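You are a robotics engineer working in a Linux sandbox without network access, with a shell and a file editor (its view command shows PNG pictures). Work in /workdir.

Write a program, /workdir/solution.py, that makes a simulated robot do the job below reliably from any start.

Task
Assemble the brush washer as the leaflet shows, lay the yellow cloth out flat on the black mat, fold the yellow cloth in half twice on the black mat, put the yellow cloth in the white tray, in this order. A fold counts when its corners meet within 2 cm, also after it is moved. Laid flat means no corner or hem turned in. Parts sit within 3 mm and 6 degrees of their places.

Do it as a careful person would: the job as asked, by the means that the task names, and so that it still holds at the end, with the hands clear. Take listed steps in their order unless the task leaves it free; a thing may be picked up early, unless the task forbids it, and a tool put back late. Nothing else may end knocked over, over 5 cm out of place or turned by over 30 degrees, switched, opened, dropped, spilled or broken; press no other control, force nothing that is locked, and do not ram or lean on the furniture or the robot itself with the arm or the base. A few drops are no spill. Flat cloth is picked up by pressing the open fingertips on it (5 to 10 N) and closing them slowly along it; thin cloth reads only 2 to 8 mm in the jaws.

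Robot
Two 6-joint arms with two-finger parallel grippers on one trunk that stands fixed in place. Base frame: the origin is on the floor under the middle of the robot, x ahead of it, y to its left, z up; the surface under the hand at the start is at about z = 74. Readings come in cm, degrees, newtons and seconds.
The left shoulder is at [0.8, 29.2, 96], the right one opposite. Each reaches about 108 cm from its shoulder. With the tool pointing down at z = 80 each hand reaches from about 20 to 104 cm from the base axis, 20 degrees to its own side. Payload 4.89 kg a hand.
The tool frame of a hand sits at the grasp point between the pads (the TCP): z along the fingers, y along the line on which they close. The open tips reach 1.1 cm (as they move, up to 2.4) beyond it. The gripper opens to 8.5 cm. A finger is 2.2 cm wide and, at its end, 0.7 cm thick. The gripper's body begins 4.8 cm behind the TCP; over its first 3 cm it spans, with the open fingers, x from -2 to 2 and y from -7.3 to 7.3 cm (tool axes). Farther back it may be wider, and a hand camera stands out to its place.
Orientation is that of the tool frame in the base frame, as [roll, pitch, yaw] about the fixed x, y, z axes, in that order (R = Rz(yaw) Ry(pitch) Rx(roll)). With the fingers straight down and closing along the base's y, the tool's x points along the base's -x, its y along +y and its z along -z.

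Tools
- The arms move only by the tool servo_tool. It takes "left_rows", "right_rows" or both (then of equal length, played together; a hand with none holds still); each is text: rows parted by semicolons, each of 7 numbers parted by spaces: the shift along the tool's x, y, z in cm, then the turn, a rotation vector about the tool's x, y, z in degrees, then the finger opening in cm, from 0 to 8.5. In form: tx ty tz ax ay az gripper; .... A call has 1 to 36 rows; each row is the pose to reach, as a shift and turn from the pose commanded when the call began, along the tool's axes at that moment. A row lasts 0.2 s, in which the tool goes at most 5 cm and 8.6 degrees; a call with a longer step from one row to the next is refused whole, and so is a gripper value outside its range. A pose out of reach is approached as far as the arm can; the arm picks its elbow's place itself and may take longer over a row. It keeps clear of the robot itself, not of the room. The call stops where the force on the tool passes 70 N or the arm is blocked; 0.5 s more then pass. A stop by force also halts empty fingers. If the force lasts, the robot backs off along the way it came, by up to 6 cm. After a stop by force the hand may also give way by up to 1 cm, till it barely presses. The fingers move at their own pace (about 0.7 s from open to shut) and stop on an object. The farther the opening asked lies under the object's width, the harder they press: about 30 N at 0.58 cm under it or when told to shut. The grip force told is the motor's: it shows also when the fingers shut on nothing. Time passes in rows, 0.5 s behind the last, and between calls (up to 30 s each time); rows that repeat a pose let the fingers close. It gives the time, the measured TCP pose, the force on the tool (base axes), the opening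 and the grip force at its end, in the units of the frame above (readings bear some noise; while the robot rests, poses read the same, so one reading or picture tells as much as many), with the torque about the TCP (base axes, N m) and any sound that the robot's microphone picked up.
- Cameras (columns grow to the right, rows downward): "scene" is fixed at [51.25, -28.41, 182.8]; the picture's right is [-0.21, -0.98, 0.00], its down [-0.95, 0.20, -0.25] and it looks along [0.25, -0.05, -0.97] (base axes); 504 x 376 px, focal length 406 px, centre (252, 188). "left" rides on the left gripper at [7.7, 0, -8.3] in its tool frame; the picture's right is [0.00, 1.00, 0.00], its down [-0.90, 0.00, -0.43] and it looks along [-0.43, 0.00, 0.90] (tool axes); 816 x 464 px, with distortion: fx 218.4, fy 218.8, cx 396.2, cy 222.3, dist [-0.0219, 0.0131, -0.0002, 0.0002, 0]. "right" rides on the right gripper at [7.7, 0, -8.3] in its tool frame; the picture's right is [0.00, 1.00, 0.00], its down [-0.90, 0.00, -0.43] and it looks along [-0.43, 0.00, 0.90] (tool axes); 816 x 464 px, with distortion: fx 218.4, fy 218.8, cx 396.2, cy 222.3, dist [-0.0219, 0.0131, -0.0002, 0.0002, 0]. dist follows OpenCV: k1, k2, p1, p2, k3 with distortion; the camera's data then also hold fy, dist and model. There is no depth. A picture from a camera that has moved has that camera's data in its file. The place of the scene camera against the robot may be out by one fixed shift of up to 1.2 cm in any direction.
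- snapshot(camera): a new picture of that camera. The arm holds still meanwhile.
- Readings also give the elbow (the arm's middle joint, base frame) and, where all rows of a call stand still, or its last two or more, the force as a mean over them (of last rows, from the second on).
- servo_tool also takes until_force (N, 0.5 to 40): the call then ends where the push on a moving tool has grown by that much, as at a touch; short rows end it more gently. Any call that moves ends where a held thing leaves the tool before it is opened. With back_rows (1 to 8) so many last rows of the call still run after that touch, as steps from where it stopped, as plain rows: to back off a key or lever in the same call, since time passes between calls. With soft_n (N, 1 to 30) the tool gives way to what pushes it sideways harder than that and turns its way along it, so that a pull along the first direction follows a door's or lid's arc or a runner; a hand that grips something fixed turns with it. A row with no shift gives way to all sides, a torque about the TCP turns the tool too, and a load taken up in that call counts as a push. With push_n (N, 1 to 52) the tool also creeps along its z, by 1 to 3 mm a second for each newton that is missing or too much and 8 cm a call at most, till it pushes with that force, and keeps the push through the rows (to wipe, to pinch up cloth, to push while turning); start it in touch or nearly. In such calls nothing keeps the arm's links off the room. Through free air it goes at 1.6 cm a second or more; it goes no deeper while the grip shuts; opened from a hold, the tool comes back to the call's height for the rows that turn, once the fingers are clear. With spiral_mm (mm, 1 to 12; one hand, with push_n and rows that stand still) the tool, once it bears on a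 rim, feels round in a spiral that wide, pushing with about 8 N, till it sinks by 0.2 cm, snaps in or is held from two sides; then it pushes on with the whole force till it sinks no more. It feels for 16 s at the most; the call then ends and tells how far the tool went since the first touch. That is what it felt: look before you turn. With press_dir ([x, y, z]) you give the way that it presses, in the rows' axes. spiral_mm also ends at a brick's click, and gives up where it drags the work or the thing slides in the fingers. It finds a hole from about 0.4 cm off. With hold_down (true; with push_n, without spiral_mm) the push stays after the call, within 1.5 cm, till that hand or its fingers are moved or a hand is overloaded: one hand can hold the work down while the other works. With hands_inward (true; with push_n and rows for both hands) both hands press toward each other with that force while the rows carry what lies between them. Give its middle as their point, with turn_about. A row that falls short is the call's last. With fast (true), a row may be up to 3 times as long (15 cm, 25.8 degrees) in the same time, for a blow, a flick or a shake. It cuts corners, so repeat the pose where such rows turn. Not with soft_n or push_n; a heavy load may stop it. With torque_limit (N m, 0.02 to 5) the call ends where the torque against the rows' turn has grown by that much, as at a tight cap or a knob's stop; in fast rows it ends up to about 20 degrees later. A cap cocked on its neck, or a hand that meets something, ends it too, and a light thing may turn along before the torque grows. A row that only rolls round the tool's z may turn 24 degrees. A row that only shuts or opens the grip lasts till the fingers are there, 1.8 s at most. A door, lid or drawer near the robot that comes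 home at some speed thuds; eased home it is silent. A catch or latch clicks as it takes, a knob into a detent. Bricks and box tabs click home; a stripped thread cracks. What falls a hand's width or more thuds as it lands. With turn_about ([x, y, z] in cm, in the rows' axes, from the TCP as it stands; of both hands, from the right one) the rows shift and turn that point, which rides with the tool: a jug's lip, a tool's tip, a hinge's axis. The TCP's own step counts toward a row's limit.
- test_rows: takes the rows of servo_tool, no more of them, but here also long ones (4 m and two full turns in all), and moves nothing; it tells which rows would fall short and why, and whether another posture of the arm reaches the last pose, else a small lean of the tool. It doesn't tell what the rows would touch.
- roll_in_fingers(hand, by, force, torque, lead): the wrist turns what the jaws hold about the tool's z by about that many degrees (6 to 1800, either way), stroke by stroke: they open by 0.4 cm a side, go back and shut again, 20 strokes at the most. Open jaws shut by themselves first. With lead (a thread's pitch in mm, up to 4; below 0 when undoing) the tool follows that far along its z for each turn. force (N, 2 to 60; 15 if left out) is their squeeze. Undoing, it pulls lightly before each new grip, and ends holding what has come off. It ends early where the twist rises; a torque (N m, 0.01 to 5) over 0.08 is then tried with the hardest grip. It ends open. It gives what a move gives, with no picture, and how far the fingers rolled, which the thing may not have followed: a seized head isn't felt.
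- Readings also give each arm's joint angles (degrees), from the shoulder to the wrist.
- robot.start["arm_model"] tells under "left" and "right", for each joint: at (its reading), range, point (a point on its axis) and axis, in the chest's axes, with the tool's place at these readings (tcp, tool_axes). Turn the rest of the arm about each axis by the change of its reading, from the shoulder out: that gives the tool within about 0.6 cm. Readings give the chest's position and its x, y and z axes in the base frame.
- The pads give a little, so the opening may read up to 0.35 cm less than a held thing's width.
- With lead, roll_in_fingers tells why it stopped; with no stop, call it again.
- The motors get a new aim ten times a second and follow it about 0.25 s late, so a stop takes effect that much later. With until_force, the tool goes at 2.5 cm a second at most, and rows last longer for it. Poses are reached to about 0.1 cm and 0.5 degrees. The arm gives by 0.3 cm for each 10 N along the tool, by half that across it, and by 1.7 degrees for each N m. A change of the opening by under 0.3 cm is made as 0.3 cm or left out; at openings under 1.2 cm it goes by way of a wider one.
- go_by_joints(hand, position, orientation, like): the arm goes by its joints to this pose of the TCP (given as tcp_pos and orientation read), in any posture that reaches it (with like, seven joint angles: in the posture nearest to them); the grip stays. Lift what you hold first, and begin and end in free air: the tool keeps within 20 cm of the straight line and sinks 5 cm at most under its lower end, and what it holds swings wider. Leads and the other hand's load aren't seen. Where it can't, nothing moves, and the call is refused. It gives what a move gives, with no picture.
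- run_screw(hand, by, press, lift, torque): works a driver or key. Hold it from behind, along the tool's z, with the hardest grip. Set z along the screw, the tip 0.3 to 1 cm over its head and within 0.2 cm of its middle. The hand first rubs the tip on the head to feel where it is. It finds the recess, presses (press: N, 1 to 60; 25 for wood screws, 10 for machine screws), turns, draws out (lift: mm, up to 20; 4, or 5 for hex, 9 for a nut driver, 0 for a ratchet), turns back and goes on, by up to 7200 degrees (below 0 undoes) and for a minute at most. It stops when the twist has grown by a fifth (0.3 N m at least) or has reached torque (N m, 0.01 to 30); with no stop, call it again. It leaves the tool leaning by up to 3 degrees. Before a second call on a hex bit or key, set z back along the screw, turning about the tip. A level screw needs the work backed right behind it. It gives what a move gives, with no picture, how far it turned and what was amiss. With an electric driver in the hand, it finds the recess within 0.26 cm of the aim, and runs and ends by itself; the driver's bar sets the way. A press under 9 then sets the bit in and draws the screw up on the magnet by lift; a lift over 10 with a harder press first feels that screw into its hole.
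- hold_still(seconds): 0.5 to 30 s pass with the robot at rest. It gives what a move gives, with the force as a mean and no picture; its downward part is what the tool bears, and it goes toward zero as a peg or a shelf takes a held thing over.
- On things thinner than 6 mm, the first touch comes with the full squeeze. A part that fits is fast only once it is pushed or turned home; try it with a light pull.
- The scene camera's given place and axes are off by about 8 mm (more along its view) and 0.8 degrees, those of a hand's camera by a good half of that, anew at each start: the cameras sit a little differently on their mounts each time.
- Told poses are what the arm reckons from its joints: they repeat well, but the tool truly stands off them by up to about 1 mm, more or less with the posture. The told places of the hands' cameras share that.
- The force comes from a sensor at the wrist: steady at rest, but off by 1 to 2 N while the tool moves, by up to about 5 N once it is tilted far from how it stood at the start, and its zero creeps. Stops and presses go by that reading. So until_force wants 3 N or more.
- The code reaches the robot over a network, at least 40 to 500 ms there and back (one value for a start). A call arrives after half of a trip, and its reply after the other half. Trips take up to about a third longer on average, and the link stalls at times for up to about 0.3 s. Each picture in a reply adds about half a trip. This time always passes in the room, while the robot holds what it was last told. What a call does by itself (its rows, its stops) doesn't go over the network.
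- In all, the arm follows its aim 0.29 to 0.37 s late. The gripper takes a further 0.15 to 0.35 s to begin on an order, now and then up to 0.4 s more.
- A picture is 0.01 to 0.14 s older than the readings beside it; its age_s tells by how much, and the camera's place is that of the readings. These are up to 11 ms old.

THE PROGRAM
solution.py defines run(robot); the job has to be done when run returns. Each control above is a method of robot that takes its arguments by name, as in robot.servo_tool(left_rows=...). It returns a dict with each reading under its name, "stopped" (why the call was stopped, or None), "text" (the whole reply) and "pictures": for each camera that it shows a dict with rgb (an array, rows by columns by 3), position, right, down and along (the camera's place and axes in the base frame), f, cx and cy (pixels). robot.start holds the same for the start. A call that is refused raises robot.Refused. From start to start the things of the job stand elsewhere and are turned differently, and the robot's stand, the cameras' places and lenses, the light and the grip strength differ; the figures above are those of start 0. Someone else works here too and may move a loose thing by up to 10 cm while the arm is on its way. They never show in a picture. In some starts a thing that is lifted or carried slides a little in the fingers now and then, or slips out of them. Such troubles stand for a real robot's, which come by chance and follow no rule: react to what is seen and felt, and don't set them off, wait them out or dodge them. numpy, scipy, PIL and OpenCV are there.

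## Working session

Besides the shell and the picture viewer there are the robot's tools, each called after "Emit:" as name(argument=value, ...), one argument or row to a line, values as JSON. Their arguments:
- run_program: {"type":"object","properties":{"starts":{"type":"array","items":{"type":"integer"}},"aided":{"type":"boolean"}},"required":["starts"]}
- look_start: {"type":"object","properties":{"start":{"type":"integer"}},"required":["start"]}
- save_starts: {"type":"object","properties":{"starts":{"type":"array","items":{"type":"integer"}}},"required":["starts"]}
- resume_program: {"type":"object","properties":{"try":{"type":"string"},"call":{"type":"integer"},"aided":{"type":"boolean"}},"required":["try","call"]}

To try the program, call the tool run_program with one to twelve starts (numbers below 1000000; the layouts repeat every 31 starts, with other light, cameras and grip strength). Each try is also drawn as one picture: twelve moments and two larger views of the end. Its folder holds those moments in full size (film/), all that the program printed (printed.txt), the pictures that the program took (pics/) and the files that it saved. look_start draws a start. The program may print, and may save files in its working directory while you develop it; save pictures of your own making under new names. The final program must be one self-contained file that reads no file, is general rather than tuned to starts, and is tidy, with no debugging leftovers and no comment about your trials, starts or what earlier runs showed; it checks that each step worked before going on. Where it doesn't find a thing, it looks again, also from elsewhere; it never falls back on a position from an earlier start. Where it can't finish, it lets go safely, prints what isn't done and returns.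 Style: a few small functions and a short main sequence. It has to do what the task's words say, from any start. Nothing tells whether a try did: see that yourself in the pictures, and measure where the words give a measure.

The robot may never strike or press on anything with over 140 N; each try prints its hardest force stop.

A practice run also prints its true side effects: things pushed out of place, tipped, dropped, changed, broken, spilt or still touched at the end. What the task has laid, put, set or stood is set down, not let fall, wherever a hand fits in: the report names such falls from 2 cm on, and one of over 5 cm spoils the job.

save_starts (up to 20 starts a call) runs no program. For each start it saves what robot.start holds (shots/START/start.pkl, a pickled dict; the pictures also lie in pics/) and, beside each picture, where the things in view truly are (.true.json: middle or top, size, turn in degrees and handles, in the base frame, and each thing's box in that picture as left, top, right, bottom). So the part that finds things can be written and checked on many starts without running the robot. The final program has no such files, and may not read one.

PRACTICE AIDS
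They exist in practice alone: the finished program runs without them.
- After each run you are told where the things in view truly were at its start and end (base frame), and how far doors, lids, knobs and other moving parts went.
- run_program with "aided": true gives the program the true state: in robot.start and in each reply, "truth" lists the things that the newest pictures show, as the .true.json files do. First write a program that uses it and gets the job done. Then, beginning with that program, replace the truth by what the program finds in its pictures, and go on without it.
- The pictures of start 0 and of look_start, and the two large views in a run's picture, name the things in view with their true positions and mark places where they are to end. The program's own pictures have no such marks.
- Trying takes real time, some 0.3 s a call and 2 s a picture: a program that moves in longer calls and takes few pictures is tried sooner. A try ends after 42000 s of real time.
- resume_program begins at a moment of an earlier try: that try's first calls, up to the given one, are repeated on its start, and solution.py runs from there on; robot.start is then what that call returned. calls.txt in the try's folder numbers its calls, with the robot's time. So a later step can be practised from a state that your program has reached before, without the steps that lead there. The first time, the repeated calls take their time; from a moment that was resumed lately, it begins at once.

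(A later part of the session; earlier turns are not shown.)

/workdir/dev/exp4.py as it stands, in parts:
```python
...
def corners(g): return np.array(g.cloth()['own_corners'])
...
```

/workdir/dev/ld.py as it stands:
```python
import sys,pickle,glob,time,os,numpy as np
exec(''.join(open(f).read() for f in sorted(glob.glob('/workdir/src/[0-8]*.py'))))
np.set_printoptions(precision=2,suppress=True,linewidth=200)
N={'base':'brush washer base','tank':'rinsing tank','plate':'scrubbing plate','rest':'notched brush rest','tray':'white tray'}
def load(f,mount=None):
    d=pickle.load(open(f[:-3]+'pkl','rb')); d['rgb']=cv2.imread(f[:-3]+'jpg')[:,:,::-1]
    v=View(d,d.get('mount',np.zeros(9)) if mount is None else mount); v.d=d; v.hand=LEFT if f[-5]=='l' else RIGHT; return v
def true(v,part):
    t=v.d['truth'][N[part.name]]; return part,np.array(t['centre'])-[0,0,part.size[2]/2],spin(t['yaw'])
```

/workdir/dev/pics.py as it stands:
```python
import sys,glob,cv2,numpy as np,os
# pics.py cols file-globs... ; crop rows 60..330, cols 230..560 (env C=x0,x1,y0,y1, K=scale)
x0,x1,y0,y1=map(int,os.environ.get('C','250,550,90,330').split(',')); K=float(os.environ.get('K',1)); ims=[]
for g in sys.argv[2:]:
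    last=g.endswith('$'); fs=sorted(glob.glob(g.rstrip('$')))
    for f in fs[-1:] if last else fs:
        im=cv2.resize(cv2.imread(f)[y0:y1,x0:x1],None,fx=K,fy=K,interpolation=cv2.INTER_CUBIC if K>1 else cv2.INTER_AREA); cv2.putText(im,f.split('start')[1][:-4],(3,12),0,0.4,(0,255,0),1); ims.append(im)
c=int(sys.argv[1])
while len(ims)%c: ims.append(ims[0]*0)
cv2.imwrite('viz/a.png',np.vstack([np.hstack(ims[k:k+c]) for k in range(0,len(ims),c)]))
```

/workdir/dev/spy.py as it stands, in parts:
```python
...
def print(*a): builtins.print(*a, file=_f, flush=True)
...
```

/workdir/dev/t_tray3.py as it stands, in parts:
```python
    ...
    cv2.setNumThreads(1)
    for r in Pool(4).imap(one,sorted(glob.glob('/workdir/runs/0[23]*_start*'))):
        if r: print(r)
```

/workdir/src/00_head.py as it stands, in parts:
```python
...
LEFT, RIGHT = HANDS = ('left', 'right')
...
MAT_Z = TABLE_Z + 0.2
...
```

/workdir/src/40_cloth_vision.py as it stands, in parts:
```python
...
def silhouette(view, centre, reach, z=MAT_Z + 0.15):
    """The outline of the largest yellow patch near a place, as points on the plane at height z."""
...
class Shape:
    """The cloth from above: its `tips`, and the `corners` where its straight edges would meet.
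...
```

```bash
cd /workdir && cat dev/spy.py dev/trA.py; sed -n '1,200p' dev/expJ.py | head -40; grep -h "PAIRS" runs/032_start*/log.txt | sed -E 's/.*sides//' | head -40
```

```text
# ======== development harness ========
import builtins, pickle, time, traceback
np.set_printoptions(precision=2, suppress=True, linewidth=220)
_f = open('log.txt', 'w')
def print(*a): builtins.print(*a, file=_f, flush=True)
NAMES = {'base': 'brush washer base', 'tank': 'rinsing tank', 'plate': 'scrubbing plate', 'rest': 'notched brush rest', 'tray': 'white tray', 'cloth': 'yellow cloth'}
class Spy:
    def __init__(s, robot):
        s.robot, s.start, s.Refused, s.k, s.n, s.truth, s.tag, s.t, s.rig = robot, robot.start, robot.Refused, 0, 0, {}, 'start', 0, None; s.take(robot.start); s.n = 0
    def take(s, r):
        s.n += 1; s.t = r.get('time_s', s.t)
        for t in r.get('truth', []):
            if 'centre' in t: s.truth[t['name']] = t
        return r
    def servo_tool(s, **kw):
        r = s.take(s.robot.servo_tool(**kw))
        if 'spiral_mm' in kw: print('   spiral:', r['text'][:0], [l for l in r['text'].split('\n') if 'spiral' in l or 'felt' in l][:2], r['stopped'])
        elif r['stopped'] and 'as was asked' not in r['stopped']: print('   STOP #%d' % s.n, r['stopped'][:110])
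        return r
    def snapshot(s, camera):
        r = s.take(s.robot.snapshot(camera=camera)); pic = r['pictures'][camera]; name = '%03d_%s_%s' % (s.k, s.tag, camera[0]); s.k += 1
        cv2.imwrite(name + '.jpg', pic['rgb'][:, :, ::-1], [cv2.IMWRITE_JPEG_QUALITY, 97]); d = {k: v for k, v in pic.items() if k != 'rgb'}
        d.update(truth=dict(s.truth), cloth=s.truth.get('yellow cloth'), mount=s.rig.mounts[camera].copy(), call=s.n, tip=s.rig.pose(camera).tip, readings={k: v for k, v in s.rig.readings.items() if k.startswith(('left', 'right'))})
        pickle.dump(d, open(name + '.pkl', 'wb')); return r
def err(thing):
    t = SPY.truth.get(NAMES[thing[0].name])
    if not t: return thing[0].name + ' ?'
    c = thing[1] + thing[2].apply([0, 0, thing[0].size[2]/2])
    return '%s%s %.1f t%s' % (thing[0].name, c - t['centre'], wrap(heading_of(thing[2].apply(unit(0))) - t['yaw'], thing[0].symmetry), t['tilt'])
def trace(owner, name, after=None, tag=None):
    f = getattr(owner, name) if owner else globals()[name]
    def g(*a, **k):
        old = SPY.tag; SPY.tag = tag or (name.replace('_', '') if tag is None else old)
        try: r = f(*a, **k)
        except Failed as e: print('#%d t%.0f %s FAILED %s' % (SPY.n, SPY.t, name, str(e)[:120])); raise
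        finally: SPY.tag = old
        if after:
            try: print('#%d t%.0f %s' % (SPY.n, SPY.t, name), after(r, *a))
            except Exception: print('trace error', name, traceback.format_exc()[-200:])
        return r
    setattr(owner, name, g) if owner else globals().__setitem__(name, g)
_init = Rig.__init__
def _rig(s, robot): _init(s, robot); SPY.rig = s
Rig.__init__ = _rig
def fit_report():
    T = SPY.truth; b = T.get(NAMES['base']); out = []
    for part in (TANK, PLATE, REST):
        t = T.get(NAMES[part.name])
        if b and t: out.append('%s%s %.0f t%s' % (part.name, spin(-b['yaw']).apply(np.subtract(t['centre'], b['centre'])) + [0, 0, 1.1 - part.size[2]/2] - SEATS[part][0], wrap(t['yaw'] - b['yaw'], part.symmetry), t['tilt']))
    return ' '.join(out)
trace(Washer, '__init__', lambda r, w, *a: [p.name for p in PARTS if p not in w.things])
trace(Washer, 'plan', lambda r, w, part, *a: (part.name, r[0][0], round(r[1].heading), round(np.linalg.norm(r[1].lean)), r[2]))
trace(Washer, 'pick', lambda r, w, part, hand, *a: (err(r), w.rig.width(hand)))
trace(Washer, 'search', lambda r, w, part, n: err(w.things[part]))
trace(Washer, 'relocate', lambda r, w, *a: err(w.things[BASE]))
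TD = []
trace(Washer, 'touch_down', None); _td = Washer.touch_down
def _t(w, *a): TD.append(round(float(_td(w, *a)), 2)); return TD[-1]
Washer.touch_down = _t
trace(Washer, 'insert', lambda r, w, hand, thing, goal: 'rim-%.2f end-%.2f' % (TD[-2]-TD[-1], TD[-2]-w.bearing_height(hand)))
SUP = []; _rf = Washer.refit
def _r(w, *a): r = _rf(w, *a); SUP.append('%s%.2f' % (r[1][0].name[0], r[0])); return r
Washer.refit = _r
def _sup(): s = ' '.join(SUP); SUP.clear(); return s
trace(Washer, 'inspect', lambda r, w: err(w.things[BASE]) + ' ' + _sup())
_hem_of = hem_of
def hem_of(view, point, axis):
    e, s = _hem_of(view, point, axis); builtins.print('(%.1f/%.1f)' % (s, CLOTH - np.ptp(CC()[:, 1])), end='', file=_f); return e, s
def pat2(rig, shape, inset, force, drift):
    out = unit(shape.outward[3]); pose = poise(rig, shape.tips[3] - inset * out, 3, shape.outward[3])
    rig.play({RIGHT: [pose] * 16 + [pose.moved(w * out) for w in np.linspace(0, drift, 6)]}, push_n=force)
    rig.go({RIGHT: rig.pose(RIGHT).moved(4 * UP)}, step=1); print('PAT', inset, force, drift)
_next = Cloth.next_step
def next_step(c):
    if not hasattr(c, 't0'): c.t0 = SPY.t
    if SPY.t > c.t0 + 620: print('CAPPED'); return True
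    r = _next(c)
    if r:
        place = CC().mean(0) + (-10, -2, 0); shape = c.look(place)
        for a in ORDER: pat2(c.rig, shape, *a); shape = c.look(place)
    return r
Cloth.next_step = next_step
trace(None, 'unroll', lambda *a: '', 'unroll')
trace(Washer, 'stand_up', lambda r, w, part: '')
_assemble = Washer.assemble
def assemble(w):
    try: _assemble(w)
    except Failed as e: print('ASSEMBLY FAILED', e)
    except Exception: print('CRASH', traceback.format_exc()[-600:])
    try: print('t%.0f FIT' % SPY.t, fit_report())
    except Exception: pass
Washer.assemble = assemble
_fe = fit_edges
def fit_edges(part, views, p, r, span, others=()):
    out = _fe(part, views, p, r, span, others)
    if span == 0.15 and SPY.tag == 'inspect': SUP.append('seat-%s%.2f' % (part.name[0], out[1]))
    return out
_run = run
def run(robot):
    global SPY, ORDER; SPY = Spy(robot)
    ORDER = [[(1.4, 16, 0), (2.2, 5, 1.0)], [(2.2, 5, 1.0), (1.4, 16, 0)], [(0.9, 10, 0), (3.0, 8, 2.0)]][sid(robot) % 3]
    try: _run(SPY)
    except Exception: print('CRASH', traceback.format_exc()[-600:])
 [30.  14.9 29.7 15. ] z [1.1 1.2 0.1 0.6] PAIRS 0-3[-0.5 -0.1  0.5] 0.7 1-2[-0.2  0.5  1.1] 1.2
 [29.8 14.7 26.4 14.7] z [1.1 1.2 0.1 0.6] PAIRS 0-3[-0.3 -0.1  0.5] 0.6 1-2[0.  0.4 1.1] 1.2
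 [30.  14.8 29.1 14.8] z [0.8 0.6 0.2 0.6] PAIRS 0-3[-0.6  0.5  0.2] 0.8 1-2[-0.5  0.7  0.4] 0.9
 [29.8 14.6 26.2 14.7] z [0.8 0.6 0.3 0.6] PAIRS 0-3[-0.2  0.4  0.2] 0.5 1-2[-0.1  0.6  0.3] 0.7
 [30.1 14.8 29.3 14.9] z [0.8 1.2 0.1 0.6] PAIRS 0-3[-0.6  0.2  0.2] 0.7 1-2[-0.6  0.5  1.1] 1.3
 [29.9 14.2 26.7 14.9] z [0.8 1.2 0.1 0.6] PAIRS 0-3[-0.2  0.1  0.2] 0.3 1-2[-0.3  0.6  1.1] 1.3
 [24.6 14.9 28.4 15.2] z [0.8 1.2 0.1 0.7] PAIRS 0-3[0.  0.4 0.1] 0.4 1-2[-0.1  0.8  1.1] 1.4
 [30.2 14.7 29.2 14.7] z [0.1 0.3 0.2 0.7] PAIRS 3-0[-0.2  0.3  0.6] 0.7 1-2[ 0.7 -0.4  0.1] 0.8
 [30.1 14.7 29.5 15.1] z [0.8 1.5 0.1 0.6] PAIRS 0-3[-0.5  0.2  0.2] 0.6 1-2[-0.1  1.   1.4] 1.7
 [29.8 14.7 28.  14.8] z [0.9 1.6 0.1 0.7] PAIRS 0-3[-0.4  0.1  0.2] 0.5 1-2[0.1 1.  1.5] 1.8
 [29.8 14.8 29.8 14.4] z [0.4 0.2 0.2 1.2] PAIRS 3-0[-0.3 -0.2  0.8] 0.9 2-1[-0.8  0.3  0. ] 0.9
 [30.1 15.1 29.7 14.8] z [0.9 1.3 0.1 0.6] PAIRS 0-3[-0.6  0.1  0.3] 0.7 1-2[-0.2  0.5  1.2] 1.3
 [30.2 14.8 29.3 15. ] z [0.5 1.2 0.1 0.5] PAIRS 3-0[ 0.7 -0.4  0. ] 0.8 1-2[-0.3  0.6  1.1] 1.3
 [29.5 15.  29.5 14.8] z [0.6 0.1 1.9 0.9] PAIRS 2-1[ 1.1 -0.3  1.8] 2.1 3-0[-0.7  0.2  0.3] 0.8
 [29.8 14.9 29.7 15.1] z [0.1 1.2 1.6 0.7] PAIRS 1-0[ 0.  -0.4  1.1] 1.2 2-3[ 0.2 -0.6  0.9] 1.1
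 [29.6 14.8 29.6 15. ] z [0.6 1.4 0.1 0.5] PAIRS 0-3[-0.4  0.1  0.1] 0.4 1-2[0.  0.8 1.3] 1.5
 [29.5 14.8 26.2 14. ] z [0.6 1.5 0.1 0.4] PAIRS 0-3[0.  0.1 0.2] 0.2 1-2[0.  0.9 1.4] 1.7
 [29.8 14.4 29.8 14.9] z [0.1 0.9 1.1 0.6] PAIRS 3-0[-0.1 -0.2  0.5] 0.5 2-1[-0.5 -0.2  0.2] 0.6
 [29.7 14.3 26.  15.2] z [0.1 1.1 1.4 0.6] PAIRS 3-0[ 0.1 -0.2  0.5] 0.5 2-1[-0.5 -0.3  0.3] 0.7
 [29.6 14.5 26.1 15.4] z [0.1 1.1 1.4 0.6] PAIRS 3-0[ 0.1 -0.2  0.5] 0.5 2-1[-0.5 -0.3  0.3] 0.7
 [30.2 14.9 29.1 14.6] z [0.1 1.2 0.9 0.6] PAIRS 1-0[-0.2 -0.4  1.1] 1.2 2-3[-0.3  0.   0.3] 0.4
 [29.8 14.1 26.2 15.3] z [0.1 1.2 1.  0.6] PAIRS 1-0[ 0.2 -0.3  1.1] 1.2 2-3[0.  0.3 0.4] 0.5
 [30.  15.  29.8 14.7] z [0.8 1.6 0.1 0.6] PAIRS 0-3[-0.6  0.5  0.2] 0.8 1-2[0.1 1.  1.5] 1.8
 [29.8 14.4 26.1 14.8] z [0.8 1.6 0.1 0.6] PAIRS 0-3[-0.2  0.4  0.2] 0.5 1-2[0.1 1.1 1.5] 1.9
 [29.6 14.7 26.3 15. ] z [0.8 1.6 0.1 0.6] PAIRS 0-3[-0.2  0.5  0.2] 0.6 1-2[0.2 1.1 1.5] 1.9
 [30.1 15.  29.5 14.9] z [0.5 1.1 0.1 0.4] PAIRS 0-3[-0.2  0.2  0.1] 0.3 1-2[-0.2  0.6  1. ] 1.2
```

```bash
cd /workdir && C=250,550,110,370 K=1.3 python3 dev/pics.py 4 'runs/032_start46/051_f2_l.jpg' 'runs/032_start46/082_f2_l.jpg' 'runs/032_start57/*_f2_l.jpg$' 'runs/032_start59/*_f2_l.jpg$' 'runs/032_start46/*_ridge_l.jpg' 'runs/032_start57/*_ridge_l.jpg' 'runs/032_start59/*_ridge_l.jpg' 'runs/032_start47/*_f2_l.jpg$' 'runs/032_start48/*_f2_l.jpg$' 'runs/032_start60/*_f2_l.jpg$' 'runs/032_start49/*_f2_l.jpg$' 'runs/032_start47/*_ridge_l.jpg' 'runs/032_start48/*_ridge_l.jpg' 'runs/032_start60/*_ridge_l.jpg' 'runs/032_start49/*_ridge_l.jpg'; cat dev/trC.py
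```

```text
def CC(): return np.array(SPY.truth['yellow cloth']['own_corners'])
def near_c(rig, h, r=6.5):
    p = rig.pose(h); t = p.rotation.inv().apply(CC() - p.tip); return ' '.join('c%d%s' % (i, (t[i]*[1, 1, -1]).round(1)) for i in np.argsort(np.linalg.norm(t, axis=1)) if np.linalg.norm(t[i]) < r)
def snap(rig, hands, tag):
    old, SPY.tag = SPY.tag, tag
    for h in hands: rig.look(h)
    SPY.tag = old
LOADS = {}
_load_on = load_on
def load_on(rig, grip, unloaded):
    r = _load_on(rig, grip, unloaded); LOADS.setdefault(grip.hand, []).append('%.2f:%.1f' % (grip.rise, r))
    return r
def _pinched(r, rig, grips):
    snap(rig, grips, 'up'); s = ' | '.join('%s w%.2f %s (%s)' % (h[0], rig.width(h), '' if isinstance(g, Ridge) else near_c(rig, h), LOADS[h][-1]) for h, g in grips.items()); LOADS.clear(); return s
trace(None, 'pinch_once', _pinched, 'pinch')
trace(Cloth, 'fetch', lambda *a: '')
trace(Cloth, 'spread', lambda r, c, g: 'peel' if g[LEFT].layers > 1 else '')
trace(Cloth, 'put_down', lambda *a: '')
def cstate():
    t = SPY.truth['yellow cloth']; C = CC(); D = np.linalg.norm(C[:, None] - C, axis=2); s = 'z %s' % (C[:, 2]-74.2).round(1)
    if D.max() < 15: s += ' SPREAD %.1f xy %.1f x%s y%s' % (D.max(), np.linalg.norm((C[:, None] - C)[..., :2], axis=2).max(), (C - C.mean(0))[:, 0].round(1), (C - C.mean(0))[:, 1].round(1))
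    elif t['lies_open'] < 0.62 and np.sort(D, 1)[:, 1].max() < 7: s += ' PAIRS ' + ' '.join('%d-%d%s %.1f' % (i, j, (C[i] - C[j]).round(1), D[i, j]) for i in np.argsort(-C[:, 1]) for j in range(4) if i != j and D[i, j] < 7 and (C[i, 2], i) > (C[j, 2], j))
    return s
def _look(r, c, *a):
    t = SPY.truth['yellow cloth']; C = CC(); s = 'open %.2f share %.2f' % (t['lies_open'], r.share)
    if r.share > 0.85:
        i = np.linalg.norm(C[None]-r.corners[:, None], axis=2).argmin(1)
        return s + ' sides %s miss %s true %s z %s %s' % (r.sides.round(1), r.missing.round(1), np.array([(r.corners[k]-C[i[k]])@unit(r.outward[k]) for k in range(4)]).round(1), (C[i, 2]-74.2).round(1), i)
    st = cstate(); return s + (' sides %s ' % r.sides.round(1) if 'P' in st else ' ') + st
trace(Cloth, 'look', _look)
trace(Cloth, 'find_tray', lambda r, c: err((TRAY, r[0], spin(r[1]))))
trace(None, 'iron', lambda *a: '', 'iron')
trace(None, 'pat', lambda *a: '', 'pat')
_tap = tap
def tap(rig, *a):
    C0 = CC(); _tap(rig, *a); snap(rig, [RIGHT], 'tapped'); print('#%d tap moved x%s y%s tipz %.2f' % (SPY.n, (CC() - C0)[:, 0].round(1), (CC() - C0)[:, 1].round(1), rig.pose(RIGHT).tip[2] - MAT_Z))
_let_go = let_go
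def let_go(rig, outward, widest, *a, **k):
    loud = np.ptp(CC(), axis=0).max() < 31 and all(rig.width(h) > 0.09 for h in outward) and not k
    if loud: snap(rig, outward, 'laid'); before = cstate()
    _let_go(rig, outward, widest, *a, **k)
    if loud and 'SPREAD' in before: print('   laid', before)
_fold = Cloth.fold
def fold(c, *a):
    if c.span() < 18: snap(c.rig, [LEFT], 'ridge'); print('#%d ridge w%.2f slack %.1f' % (SPY.n, c.rig.width(LEFT), CLOTH - np.ptp(CC()[:, 1])))
    return _fold(c, *a)
Cloth.fold = fold
trace(Cloth, 'second_fold', None, 'f2')
```

View /workdir/viz/a.png

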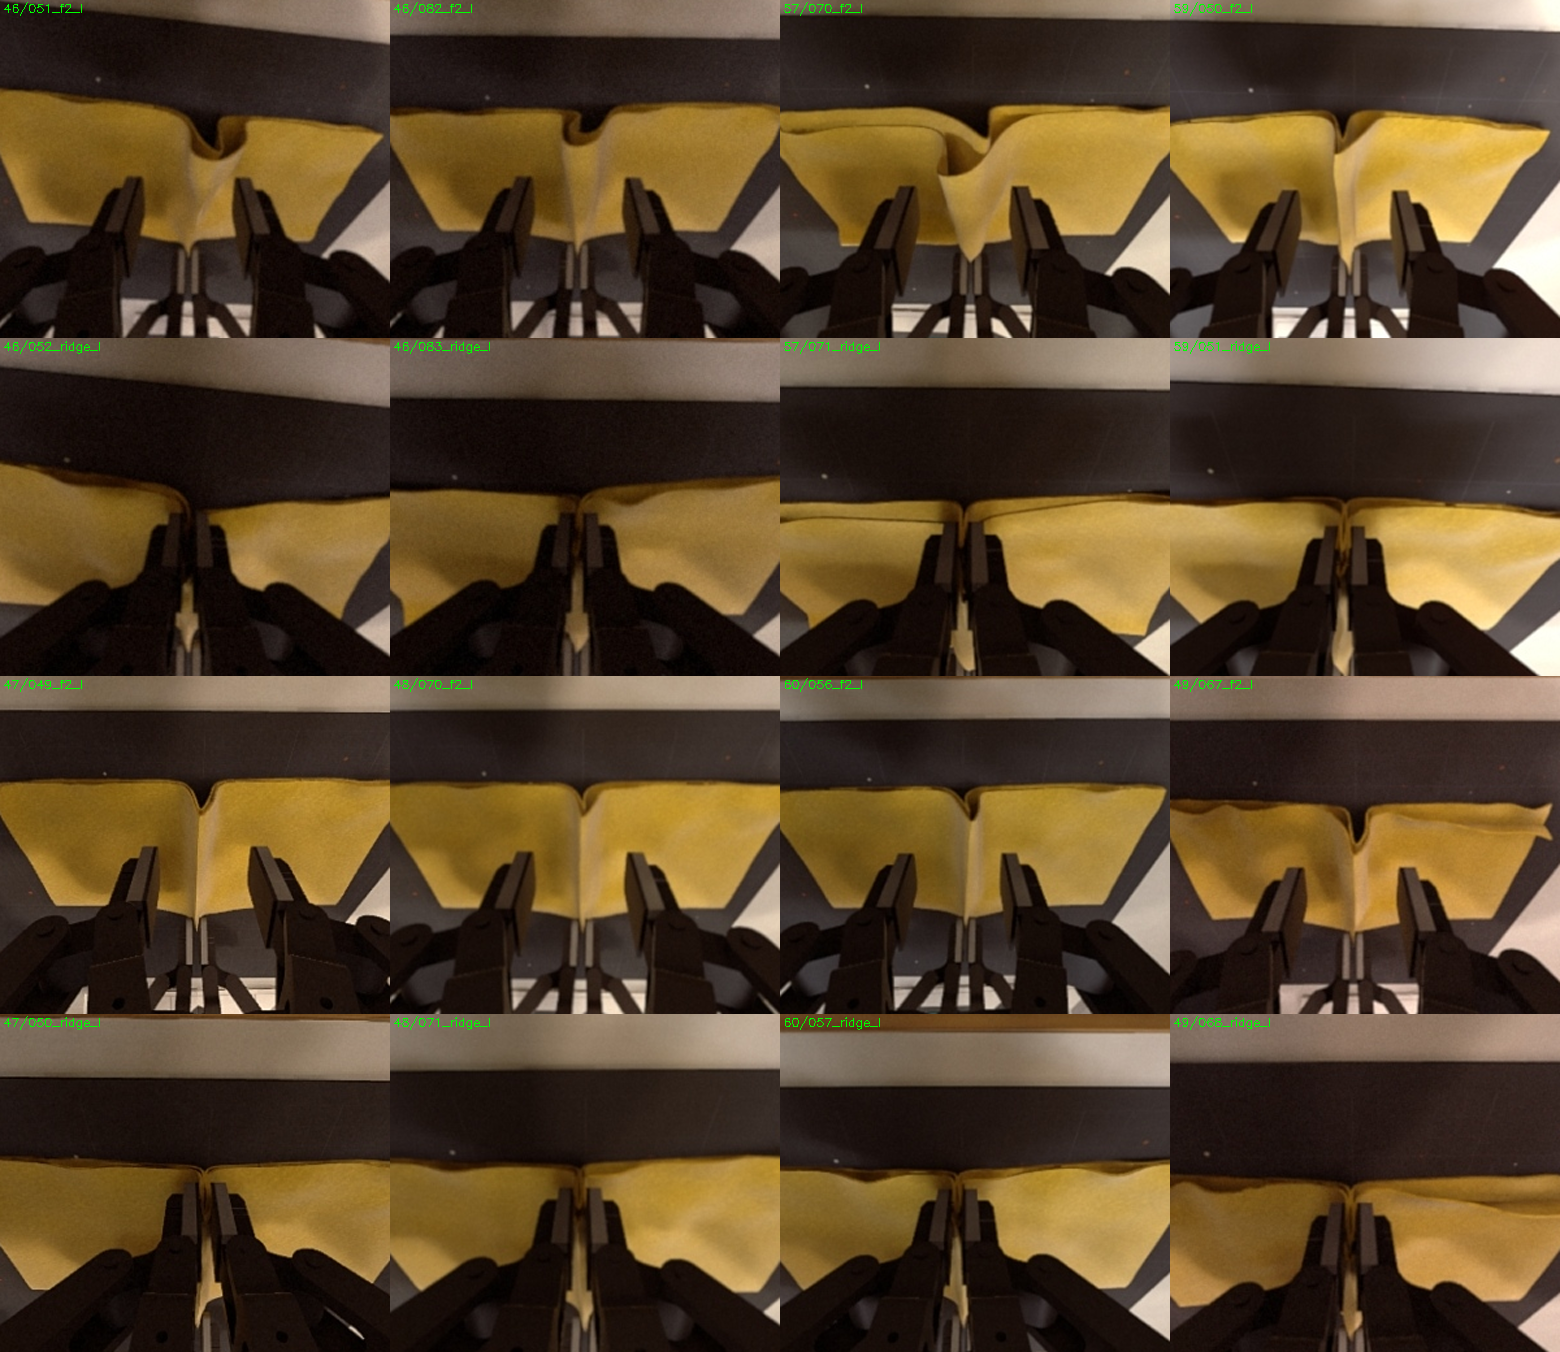

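```bash
cd /workdir && cat > dev/nose.py <<'E'
exec(open('/workdir/dev/ld.py').read())
import re
rows=[]
for d in sorted(glob.glob('/workdir/runs/03[02]_start*')+glob.glob('/workdir/runs/029_start*')):
    fs=sorted(glob.glob(d+'/*.jpg'))
    for k,f in enumerate(fs):
        if f.endswith('_up_r.jpg') and fs[k-1].endswith('pinch_r.jpg') and fs[k-2].endswith('look_r.jpg'):
            v=load(fs[k-2]); t=v.d['cloth']
            if not .45<t['lies_open']<.55: continue
            C=np.array(t['own_corners'])
            if np.ptp(C[:,0])>6 or np.ptp(C[:,1])<24: continue
            sh=Shape(silhouette(v,np.array([70,C[:,1].mean(),0]),28,MAT_Z+.15)); u=load(f); p=load(fs[k-1]); R=u.d['readings']
            tip=u.d['tip']; far=(sh.corners[1]+sh.corners[2])/2
            rows.append((R['right_grip_width'],f))
            print(f[14:-9].ljust(18),'w%.2f F%.0f'%(R['right_grip_width'],R['right_grasp_force']),'turn %.1f'%sh.turn,'sides',sh.sides.round(1),'tip-far',(tip-far)[:2].round(2),'far-truemid y %.2f'%(far[1]-C[:,1].mean()),'x %.1f'%(far[0]-C[:,0].mean()), 'z%.2f'%(tip[2]-MAT_Z), 'ori',np.round(R['right_orientation']))
pickle.dump(rows,open('/tmp/nose.pkl','wb'))
E
python3 dev/nose.py
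```

```text
029_start10/026    w0.40 F9 turn -0.5 sides [30.  14.7 29.4 14.7] tip-far [ 6.17 14.85] far-truemid y -14.57 x 6.8 z1.61 ori [ 177.  -18. -179.]
029_start13/029    w0.47 F5 turn 0.0 sides [29.9 14.8 29.6 15. ] tip-far [ 6.19 14.8 ] far-truemid y -14.66 x 6.8 z1.49 ori [177. -18. 180.]
029_start14/031    w0.44 F6 turn 0.9 sides [30.  14.6 29.5 15.1] tip-far [ 5.75 14.75] far-truemid y -14.82 x 6.9 z1.51 ori [ 179.  -18. -180.]
029_start2/030     w0.40 F5 turn 0.0 sides [29.8 14.6 29.8 15. ] tip-far [ 6.06 14.98] far-truemid y -14.66 x 6.9 z1.51 ori [ 180.  -18. -180.]
029_start20/030    w0.45 F4 turn 0.4 sides [29.8 14.8 29.6 15. ] tip-far [ 6.14 14.84] far-truemid y -14.20 x 6.7 z1.56 ori [-180.  -18. -179.]
029_start21/031    w0.37 F12 turn 0.0 sides [30.3 14.6 29.3 15. ] tip-far [ 6.34 14.85] far-truemid y -14.70 x 6.7 z1.65 ori [180. -18. 180.]
029_start24/029    w0.40 F9 turn 1.2 sides [30.1 15.  29.7 14.9] tip-far [ 6.07 15.1 ] far-truemid y -14.50 x 6.9 z1.55 ori [-180.  -18. -179.]
029_start25/046    w0.38 F7 turn 0.0 sides [30.  15.3 29.5 14.9] tip-far [ 6.29 14.77] far-truemid y -14.82 x 6.8 z1.55 ori [180. -18. 179.]
029_start3/031     w0.37 F4 turn -1.0 sides [29.7 14.6 29.7 14.9] tip-far [ 6.53 14.77] far-truemid y -14.99 x 6.7 z1.54 ori [-180.  -18.  180.]
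029_start30/043    w0.40 F3 turn -0.3 sides [29.5 15.  29.5 14.5] tip-far [ 6.29 14.75] far-truemid y -14.82 x 6.5 z1.58 ori [ 178.  -18. -180.]
029_start4/029     w0.40 F16 turn -1.3 sides [30.4 14.8 29.4 15. ] tip-far [ 6.51 14.87] far-truemid y -14.78 x 6.4 z1.49 ori [177. -18. 180.]
029_start6/026     w0.49 F7 turn 0.8 sides [29.8 15.  29.3 14.8] tip-far [ 6.02 14.87] far-truemid y -14.49 x 7.0 z1.50 ori [ 177.  -18. -180.]
030_start0/057     w0.40 F5 turn 0.0 sides [30.1 15.1 29.5 14.8] tip-far [ 6.27 14.77] far-truemid y -14.59 x 6.9 z1.44 ori [-178.  -18.  179.]
030_start1/054     w0.40 F10 turn -1.4 sides [29.7 14.9 29.7 15. ] tip-far [ 6.46 14.71] far-truemid y -14.82 x 6.6 z1.58 ori [ 179.  -18. -180.]
030_start19/042    w0.32 F25 turn -0.3 sides [29.9 14.9 29.5 14.9] tip-far [ 6.26 14.84] far-truemid y -14.66 x 6.7 z1.55 ori [ 178.  -18. -179.]
030_start21/045    w0.05 F0 turn -0.4 sides [29.9 15.  29.4 14.8] tip-far [ 6.35 14.77] far-truemid y -14.66 x 6.9 z1.92 ori [180. -18. 180.]
030_start21/048    w0.39 F12 turn 0.0 sides [29.6 14.8 28.4 14.8] tip-far [ 6.46 14.44] far-truemid y -14.26 x 6.8 z1.56 ori [-180.  -18.  179.]
030_start22/041    w0.20 F26 turn -3.2 sides [31.5 15.2 29.  14.6] tip-far [1.22 2.92] far-truemid y -15.23 x 4.8 z1.71 ori [ 177.    0. -178.]
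030_start23/233    w0.49 F6 turn -0.7 sides [30.  15.  29.8 14.7] tip-far [ 6.55 14.6 ] far-truemid y -15.14 x 6.6 z1.70 ori [-177.  -18.  176.]
030_start25/063    w0.45 F11 turn -0.4 sides [30.3 15.  29.7 15.1] tip-far [ 6.67 14.86] far-truemid y -14.66 x 6.5 z1.54 ori [180. -18. 179.]
030_start30/054    w0.43 F3 turn 0.4 sides [30.1 14.8 29.6 14.8] tip-far [ 6.19 15.05] far-truemid y -14.66 x 6.9 z1.59 ori [ 179.  -18. -180.]
030_start7/052     w0.29 F30 turn 0.7 sides [30.1 15.  29.4 14.7] tip-far [ 5.91 14.78] far-truemid y -14.46 x 7.1 z1.51 ori [ 178.  -18. -180.]
030_start7/055     w0.35 F6 turn 0.4 sides [30.3 14.7 26.2 14.5] tip-far [ 6.32 13.97] far-truemid y -13.73 x 5.6 z1.52 ori [-180.  -18. -180.]
030_start7/076     w0.35 F11 turn 0.4 sides [30.2 14.8 29.3 14.6] tip-far [ 6.22 14.76] far-truemid y -14.63 x 6.8 z1.48 ori [ 178.  -18. -180.]
030_start8/147     w0.45 F9 turn 0.0 sides [30.  15.  29.5 15. ] tip-far [ 6.21 15.01] far-truemid y -14.68 x 6.9 z1.44 ori [ 179.  -18. -180.]
030_start9/065     w0.15 F37 turn 0.0 sides [29.9 14.8 29.5 14.9] tip-far [ 6.11 14.65] far-truemid y -14.49 x 6.7 z1.46 ori [177. -18. 180.]
030_start9/068     w0.40 F9 turn -1.1 sides [30.4 14.9 26.4 14.5] tip-far [ 6.34 14.  ] far-truemid y -13.96 x 5.3 z1.55 ori [-180.  -18.  179.]
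032_start39/047    w0.28 F35 turn 0.0 sides [30. 15. 30. 15.] tip-far [ 6.21 15.15] far-truemid y -14.99 x 7.2 z1.60 ori [ 178.  -18. -179.]
032_start39/050    w0.36 F5 turn 0.7 sides [29.8 14.7 26.5 14.8] tip-far [ 6.21 14.11] far-truemid y -14.04 x 6.3 z1.57 ori [180. -18. 180.]
032_start42/052    w0.30 F29 turn -0.4 sides [30.  14.8 29.1 14.8] tip-far [ 6.13 14.7 ] far-truemid y -14.60 x 6.9 z1.57 ori [180. -18. 180.]
032_start42/055    w0.46 F4 turn 0.4 sides [29.8 14.8 26.3 14.5] tip-far [ 6.08 13.86] far-truemid y -13.85 x 6.4 z1.61 ori [-179.  -18.  180.]
032_start43/054    w0.27 F24 turn 0.0 sides [30.1 14.9 29.3 14.9] tip-far [ 6.21 14.68] far-truemid y -14.90 x 6.9 z1.51 ori [-180.  -18.  180.]
032_start43/057    w0.44 F5 turn -1.1 sides [30.  14.4 26.7 14.9] tip-far [ 6.15 14.02] far-truemid y -14.38 x 6.1 z1.42 ori [180. -18. 178.]
032_start43/079    w0.31 F24 turn -0.7 sides [30.1 14.6 29.3 14.9] tip-far [ 6.5  14.59] far-truemid y -14.77 x 6.5 z1.48 ori [178. -18. 180.]
032_start46/045    w0.00 F36 turn 0.6 sides [30.  14.9 29.8 15. ] tip-far [ 6.02 15.15] far-truemid y -14.82 x 7.4 z1.60 ori [ 177.  -18. -179.]
032_start46/048    w0.35 F6 turn 4.6 sides [29.8 14.7 28.  14.9] tip-far [ 5.52 15.03] far-truemid y -13.90 x 7.4 z1.48 ori [-180.  -18. -174.]
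032_start46/080    w0.35 F10 turn 1.0 sides [29.9 14.8 29.6 14.4] tip-far [ 5.88 14.83] far-truemid y -14.66 x 7.2 z1.58 ori [ 180.  -18. -180.]
032_start47/047    w0.44 F4 turn 0.4 sides [30. 15. 30. 15.] tip-far [ 6.15 15.03] far-truemid y -14.82 x 7.2 z1.59 ori [-180.  -18. -179.]
032_start48/068    w0.43 F3 turn -0.6 sides [30.  14.9 29.5 15. ] tip-far [ 6.34 14.86] far-truemid y -14.99 x 6.8 z1.57 ori [177. -18. 180.]
032_start49/063    w0.33 F26 turn -0.7 sides [29.6 14.9 29.2 14.9] tip-far [ 6.43 14.67] far-truemid y -14.66 x 6.3 z1.55 ori [180. -18. 180.]
032_start54/054    w0.47 F6 turn 0.8 sides [29.9 15.1 29.6 15. ] tip-far [ 6.19 14.84] far-truemid y -14.91 x 6.8 z1.43 ori [-179.  -18. -180.]
032_start57/045    w0.20 F41 turn -0.4 sides [29.8 14.8 29.8 15. ] tip-far [ 6.25 14.89] far-truemid y -14.82 x 6.9 z1.50 ori [ 177.  -18. -180.]
032_start57/062    w0.28 F41 turn 1.0 sides [29.9 14.6 29.7 14.7] tip-far [ 5.96 15.02] far-truemid y -14.80 x 7.0 z1.49 ori [ 177.  -18. -180.]
032_start57/065    w0.25 F41 turn 1.2 sides [29.7 13.9 26.1 15.6] tip-far [ 5.94 14.01] far-truemid y -13.81 x 6.2 z1.46 ori [ 180.  -18. -179.]
032_start57/068    w0.33 F15 turn 1.5 sides [29.7 14.6 26.1 15.4] tip-far [ 4.94 13.91] far-truemid y -13.78 x 6.7 z1.53 ori [-180.  -18. -180.]
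032_start58/078    w0.29 F31 turn 0.3 sides [30.1 14.6 29.3 14.8] tip-far [ 6.22 14.76] far-truemid y -14.82 x 6.4 z1.45 ori [177. -18. 179.]
032_start58/081    w0.43 F4 turn -0.4 sides [29.8 14.2 26.2 15.1] tip-far [ 6.75 13.99] far-truemid y -13.99 x 5.4 z1.55 ori [180. -18. 179.]
032_start59/043    w0.30 F42 turn 1.1 sides [29.9 15.  29.9 14.8] tip-far [ 6.02 15.22] far-truemid y -14.72 x 7.4 z1.57 ori [ 179.  -18. -179.]
032_start59/046    w0.22 F43 turn 1.5 sides [29.9 14.5 26.1 14.9] tip-far [ 5.93 14.2 ] far-truemid y -13.69 x 6.4 z1.46 ori [ 180.  -18. -178.]
032_start59/049    w0.33 F42 turn 1.9 sides [29.6 14.9 26.3 14.9] tip-far [ 5.28 13.93] far-truemid y -13.70 x 6.7 z1.53 ori [-180.  -18. -178.]
032_start60/054    w0.32 F33 turn -0.3 sides [30.1 15.2 29.7 14.8] tip-far [ 6.3  15.04] far-truemid y -14.82 x 6.9 z1.57 ori [ 178.  -18. -180.]
```

```bash
cd /workdir && cat > dev/wf.py <<'E'
exec(open('/workdir/dev/ld.py').read())
import collections
T=collections.defaultdict(list)
for d in sorted(glob.glob('/workdir/runs/0[23]*_start*')):
    fs=sorted(glob.glob(d+'/*.pkl')); last=None
    for k,f in enumerate(fs):
        if '_look_r' in f: last=f
        if ('_up_' in f or '_ridge_' in f) and last:
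            u=pickle.load(open(f,'rb')); t=pickle.load(open(last,'rb'))['cloth']
            if not t or 'readings' not in u: continue
            C=np.array(t['own_corners']); h=LEFT if f[-5]=='l' else RIGHT; R=u['readings']; o=t['lies_open']
            if h+'_grasp_force' not in R: continue
            tip=u['tip']; dc=np.linalg.norm((C-tip)[:,:2],axis=1).min()
            kind='hem' if 'ridge' in f else 'f1' if o>.9 and dc>9 else 'nose' if .44<o<.55 and np.ptp(C[:,0])<6 and dc>15 else 'stow' if np.ptp(C,axis=0).max()<4 else 'corner'
            T[kind].append((R[h+'_grasp_force'],R[h+'_grip_width'],f[14:-4].replace('_start','_').split('_up')[0].split('_ridge')[0]))
for k,v in T.items():
    print('==',k,len(v))
    if k in('hem','stow'): print(' '.join('%s:%.0f/%.2f'%(n,F,w) for F,w,n in sorted(v)))
    else:
        for lo,hi in((0,3),(3,6),(6,10),(10,15),(15,22),(22,30),(30,36),(36,60)):
            print(lo,hi,' '.join('%.2f'%w for w in sorted(w for F,w,n in v if lo<=F<hi))[:330])
E
python3 dev/wf.py
```

```text
== corner 321
0 3 0.03 0.33 0.35 0.36
3 6 0.19 0.23 0.24 0.24 0.25 0.25 0.25 0.25 0.28 0.28 0.29 0.29 0.29 0.29 0.29 0.32 0.32 0.33 0.33 0.33 0.33 0.40 0.40 0.44
6 10 0.20 0.24 0.25 0.25 0.25 0.25 0.27 0.28 0.28 0.28 0.28 0.28 0.28 0.28 0.40 0.45
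10 15 0.24 0.26 0.28 0.29
15 22 0.00 0.00 0.00 0.20 0.23
22 30 0.00 0.00 0.00 0.00 0.00 0.00 0.00 0.00 0.00 0.00 0.00 0.00 0.08 0.12 0.15 0.15 0.15 0.15 0.15 0.15 0.15 0.16 0.17 0.17 0.17 0.17 0.17 0.17 0.19 0.20 0.20 0.20 0.20 0.20 0.20 0.20 0.20 0.20 0.20 0.20 0.20 0.20 0.23 0.23 0.23 0.23 0.23 0.23 0.23 0.23 0.23 0.23 0.23 0.23 0.23 0.23 0.23 0.23 0.23 0.23 0.24 0.24 0.24 0.24 0.24 0.25 
30 36 0.00 0.00 0.12 0.15 0.15 0.15 0.15 0.15 0.15 0.15 0.15 0.15 0.15 0.15 0.15 0.15 0.15 0.15 0.15 0.15 0.15 0.15 0.15 0.16 0.16 0.16 0.17 0.17 0.17 0.19 0.19 0.19 0.20 0.20 0.20 0.20 0.20 0.20 0.20 0.20 0.20 0.20 0.23 0.23 0.23 0.23 0.23 0.23 0.23 0.23 0.24 0.24 0.24 0.24 0.24 0.24 0.24 0.24 0.24 0.24 0.24 0.25 0.25 0.25 0.25 0.25 
36 60 0.12 0.14 0.14 0.15 0.15 0.16 0.16 0.16 0.16 0.16 0.16 0.16 0.16 0.16 0.16 0.16 0.17 0.17 0.17 0.17 0.17 0.17 0.17 0.17 0.20 0.20 0.20 0.20 0.20 0.20 0.20 0.20 0.20 0.20 0.20 0.20 0.20 0.20 0.20 0.21 0.21 0.21 0.21 0.21 0.21 0.21 0.21 0.21 0.21 0.21 0.21 0.21 0.21 0.21 0.22 0.22 0.22 0.22 0.23 0.23 0.23 0.23 0.23 0.23 0.23 0.23 
== f1 134
0 3 0.27 0.28 0.28
3 6 0.27 0.27 0.27 0.28 0.28 0.28 0.28 0.28 0.28 0.28 0.28 0.28 0.28 0.28 0.28 0.28 0.28 0.28 0.28 0.28 0.28 0.29 0.29 0.29 0.29 0.29 0.29 0.29 0.29 0.29 0.29 0.29 0.30
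6 10 0.27 0.28 0.28 0.28 0.28 0.28 0.28 0.28 0.28 0.28 0.28 0.28 0.28 0.28 0.28 0.28 0.28 0.29 0.29 0.29 0.29 0.29 0.29 0.29 0.29 0.29 0.29 0.29 0.29 0.29 0.29 0.29 0.29 0.29 0.29 0.29 0.29 0.30
10 15 0.23 0.24 0.28 0.29 0.29 0.29
15 22 0.00 0.23
22 30 0.00 0.23 0.23 0.23 0.23 0.23 0.23 0.23 0.23 0.23 0.23 0.23 0.23 0.24 0.24 0.24 0.24 0.24 0.25 0.25 0.25 0.25
30 36 0.23 0.24 0.24 0.24 0.24 0.24 0.24 0.24 0.25 0.25 0.25 0.25
36 60 0.19 0.20 0.20 0.21 0.23 0.23 0.23 0.23 0.23 0.23 0.23 0.24 0.24 0.24 0.24 0.24 0.26 0.26
== nose 99
0 3 0.05 0.07 0.43
3 6 0.28 0.35 0.36 0.37 0.40 0.40 0.40 0.40 0.40 0.41 0.43 0.43 0.44 0.44 0.45 0.46 0.47 0.49 0.49 0.53
6 10 0.35 0.38 0.40 0.40 0.40 0.40 0.40 0.40 0.40 0.40 0.40 0.40 0.43 0.44 0.45 0.47 0.49
10 15 0.33 0.35 0.35 0.35 0.36 0.37 0.39 0.39 0.39 0.40 0.45
15 22 0.40
22 30 0.00 0.27 0.29 0.30 0.31 0.32 0.33 0.33 0.35
30 36 0.00 0.00 0.00 0.00 0.00 0.00 0.00 0.00 0.00 0.00 0.00 0.00 0.00 0.00 0.00 0.00 0.00 0.00 0.00 0.00 0.00 0.00 0.00 0.15 0.28 0.28 0.29 0.32 0.32
36 60 0.00 0.15 0.20 0.22 0.23 0.25 0.28 0.30 0.33
== hem 54
032_43/083:5/0.48 023_13/047:6/0.53 028_30/062:7/0.49 028_13/031:7/0.47 023_2/034:8/0.48 023_3/045:8/0.47 030_9/072:9/0.48 023_25/051:10/0.53 028_20/037:22/0.80 029_30/049:22/0.99 030_8/151:24/0.53 030_30/058:25/0.49 029_13/035:26/0.45 029_24/035:26/0.43 032_49/068:26/0.45 030_19/046:26/0.48 032_48/071:26/0.49 028_21/031:26/0.44 032_42/058:28/0.46 029_3/038:29/0.47 029_4/034:29/0.44 028_3/031:29/0.43 030_7/079:29/0.44 030_0/060:30/0.47 032_58/084:30/0.43 030_23/238:30/0.42 032_54/056:30/0.43 029_2/034:31/0.44 029_20/036:31/0.45 028_2/031:31/0.40 023_20/077:31/0.45 028_4/031:31/0.44 032_47/050:32/0.48 032_60/057:33/0.45 023_21/048:33/0.44 028_6/028:33/0.43 029_21/034:34/0.85 029_6/033:34/0.41 023_6/041:34/0.41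 032_39/054:35/0.48 029_14/035:36/0.40 023_10/042:37/0.40 029_10/029:38/0.40 029_25/048:39/1.15 028_24/032:40/1.15 024_24/040:41/0.40 030_21/052:41/0.44 032_57/071:41/0.33 032_59/051:42/0.41 030_25/067:42/0.49 028_25/040:42/0.49 030_1/057:44/0.44 032_46/083:45/0.35 032_46/052:45/0.35
== stow 42
023_21/059:4/0.53 028_3/049:5/0.31 029_3/055:5/0.37 023_20/086:5/0.28 029_20/047:6/0.53 029_10/043:6/0.40 023_10/053:6/0.24 028_3/043:6/0.28 028_2/043:6/0.24 028_20/046:7/0.28 023_2/043:8/0.33 023_3/056:9/0.43 028_25/052:10/0.49 023_30/059:11/0.33 029_21/042:11/0.37 028_21/043:12/0.44 028_4/043:14/0.40 030_30/069:15/0.63 030_19/057:16/0.60 030_0/071:17/0.68 030_8/162:18/0.60 030_23/249:18/0.61 029_13/046:21/0.65 029_24/046:22/0.65 023_13/058:25/0.40 029_14/046:26/0.56 030_9/083:26/0.59 028_13/040:26/0.28 029_4/045:27/0.56 029_3/049:28/0.25 030_21/063:29/0.53 029_2/045:31/0.40 028_2/049:31/0.35 030_1/068:31/0.57 029_6/044:34/0.52 023_6/052:34/0.35 028_6/040:34/0.32 029_10/040:37/0.24 024_24/051:41/0.36 028_24/041:41/0.40 023_25/062:42/0.35 032_46/060:45/0.26
```

```bash
cd /workdir && C=346,446,205,315 K=2.4 python3 dev/pics.py 6 $(for x in 032_start47/047 032_start48/068 032_start54/054 030_start0/057 030_start1/054 030_start8/147  032_start60/054 032_start49/063 032_start43/079 030_start19/042 032_start39/047 032_start42/052 032_start43/054 032_start58/078 032_start59/043 032_start57/045 032_start57/062 030_start9/065 032_start46/048 032_start46/080 032_start57/068 029_start21/031 029_start25/046 029_start30/043 030_start7/055 030_start7/076 029_start3/031 032_start43/057 032_start39/050 032_start59/049; do echo runs/${x}_up_r.jpg; done)
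```

```text
(no output)
```

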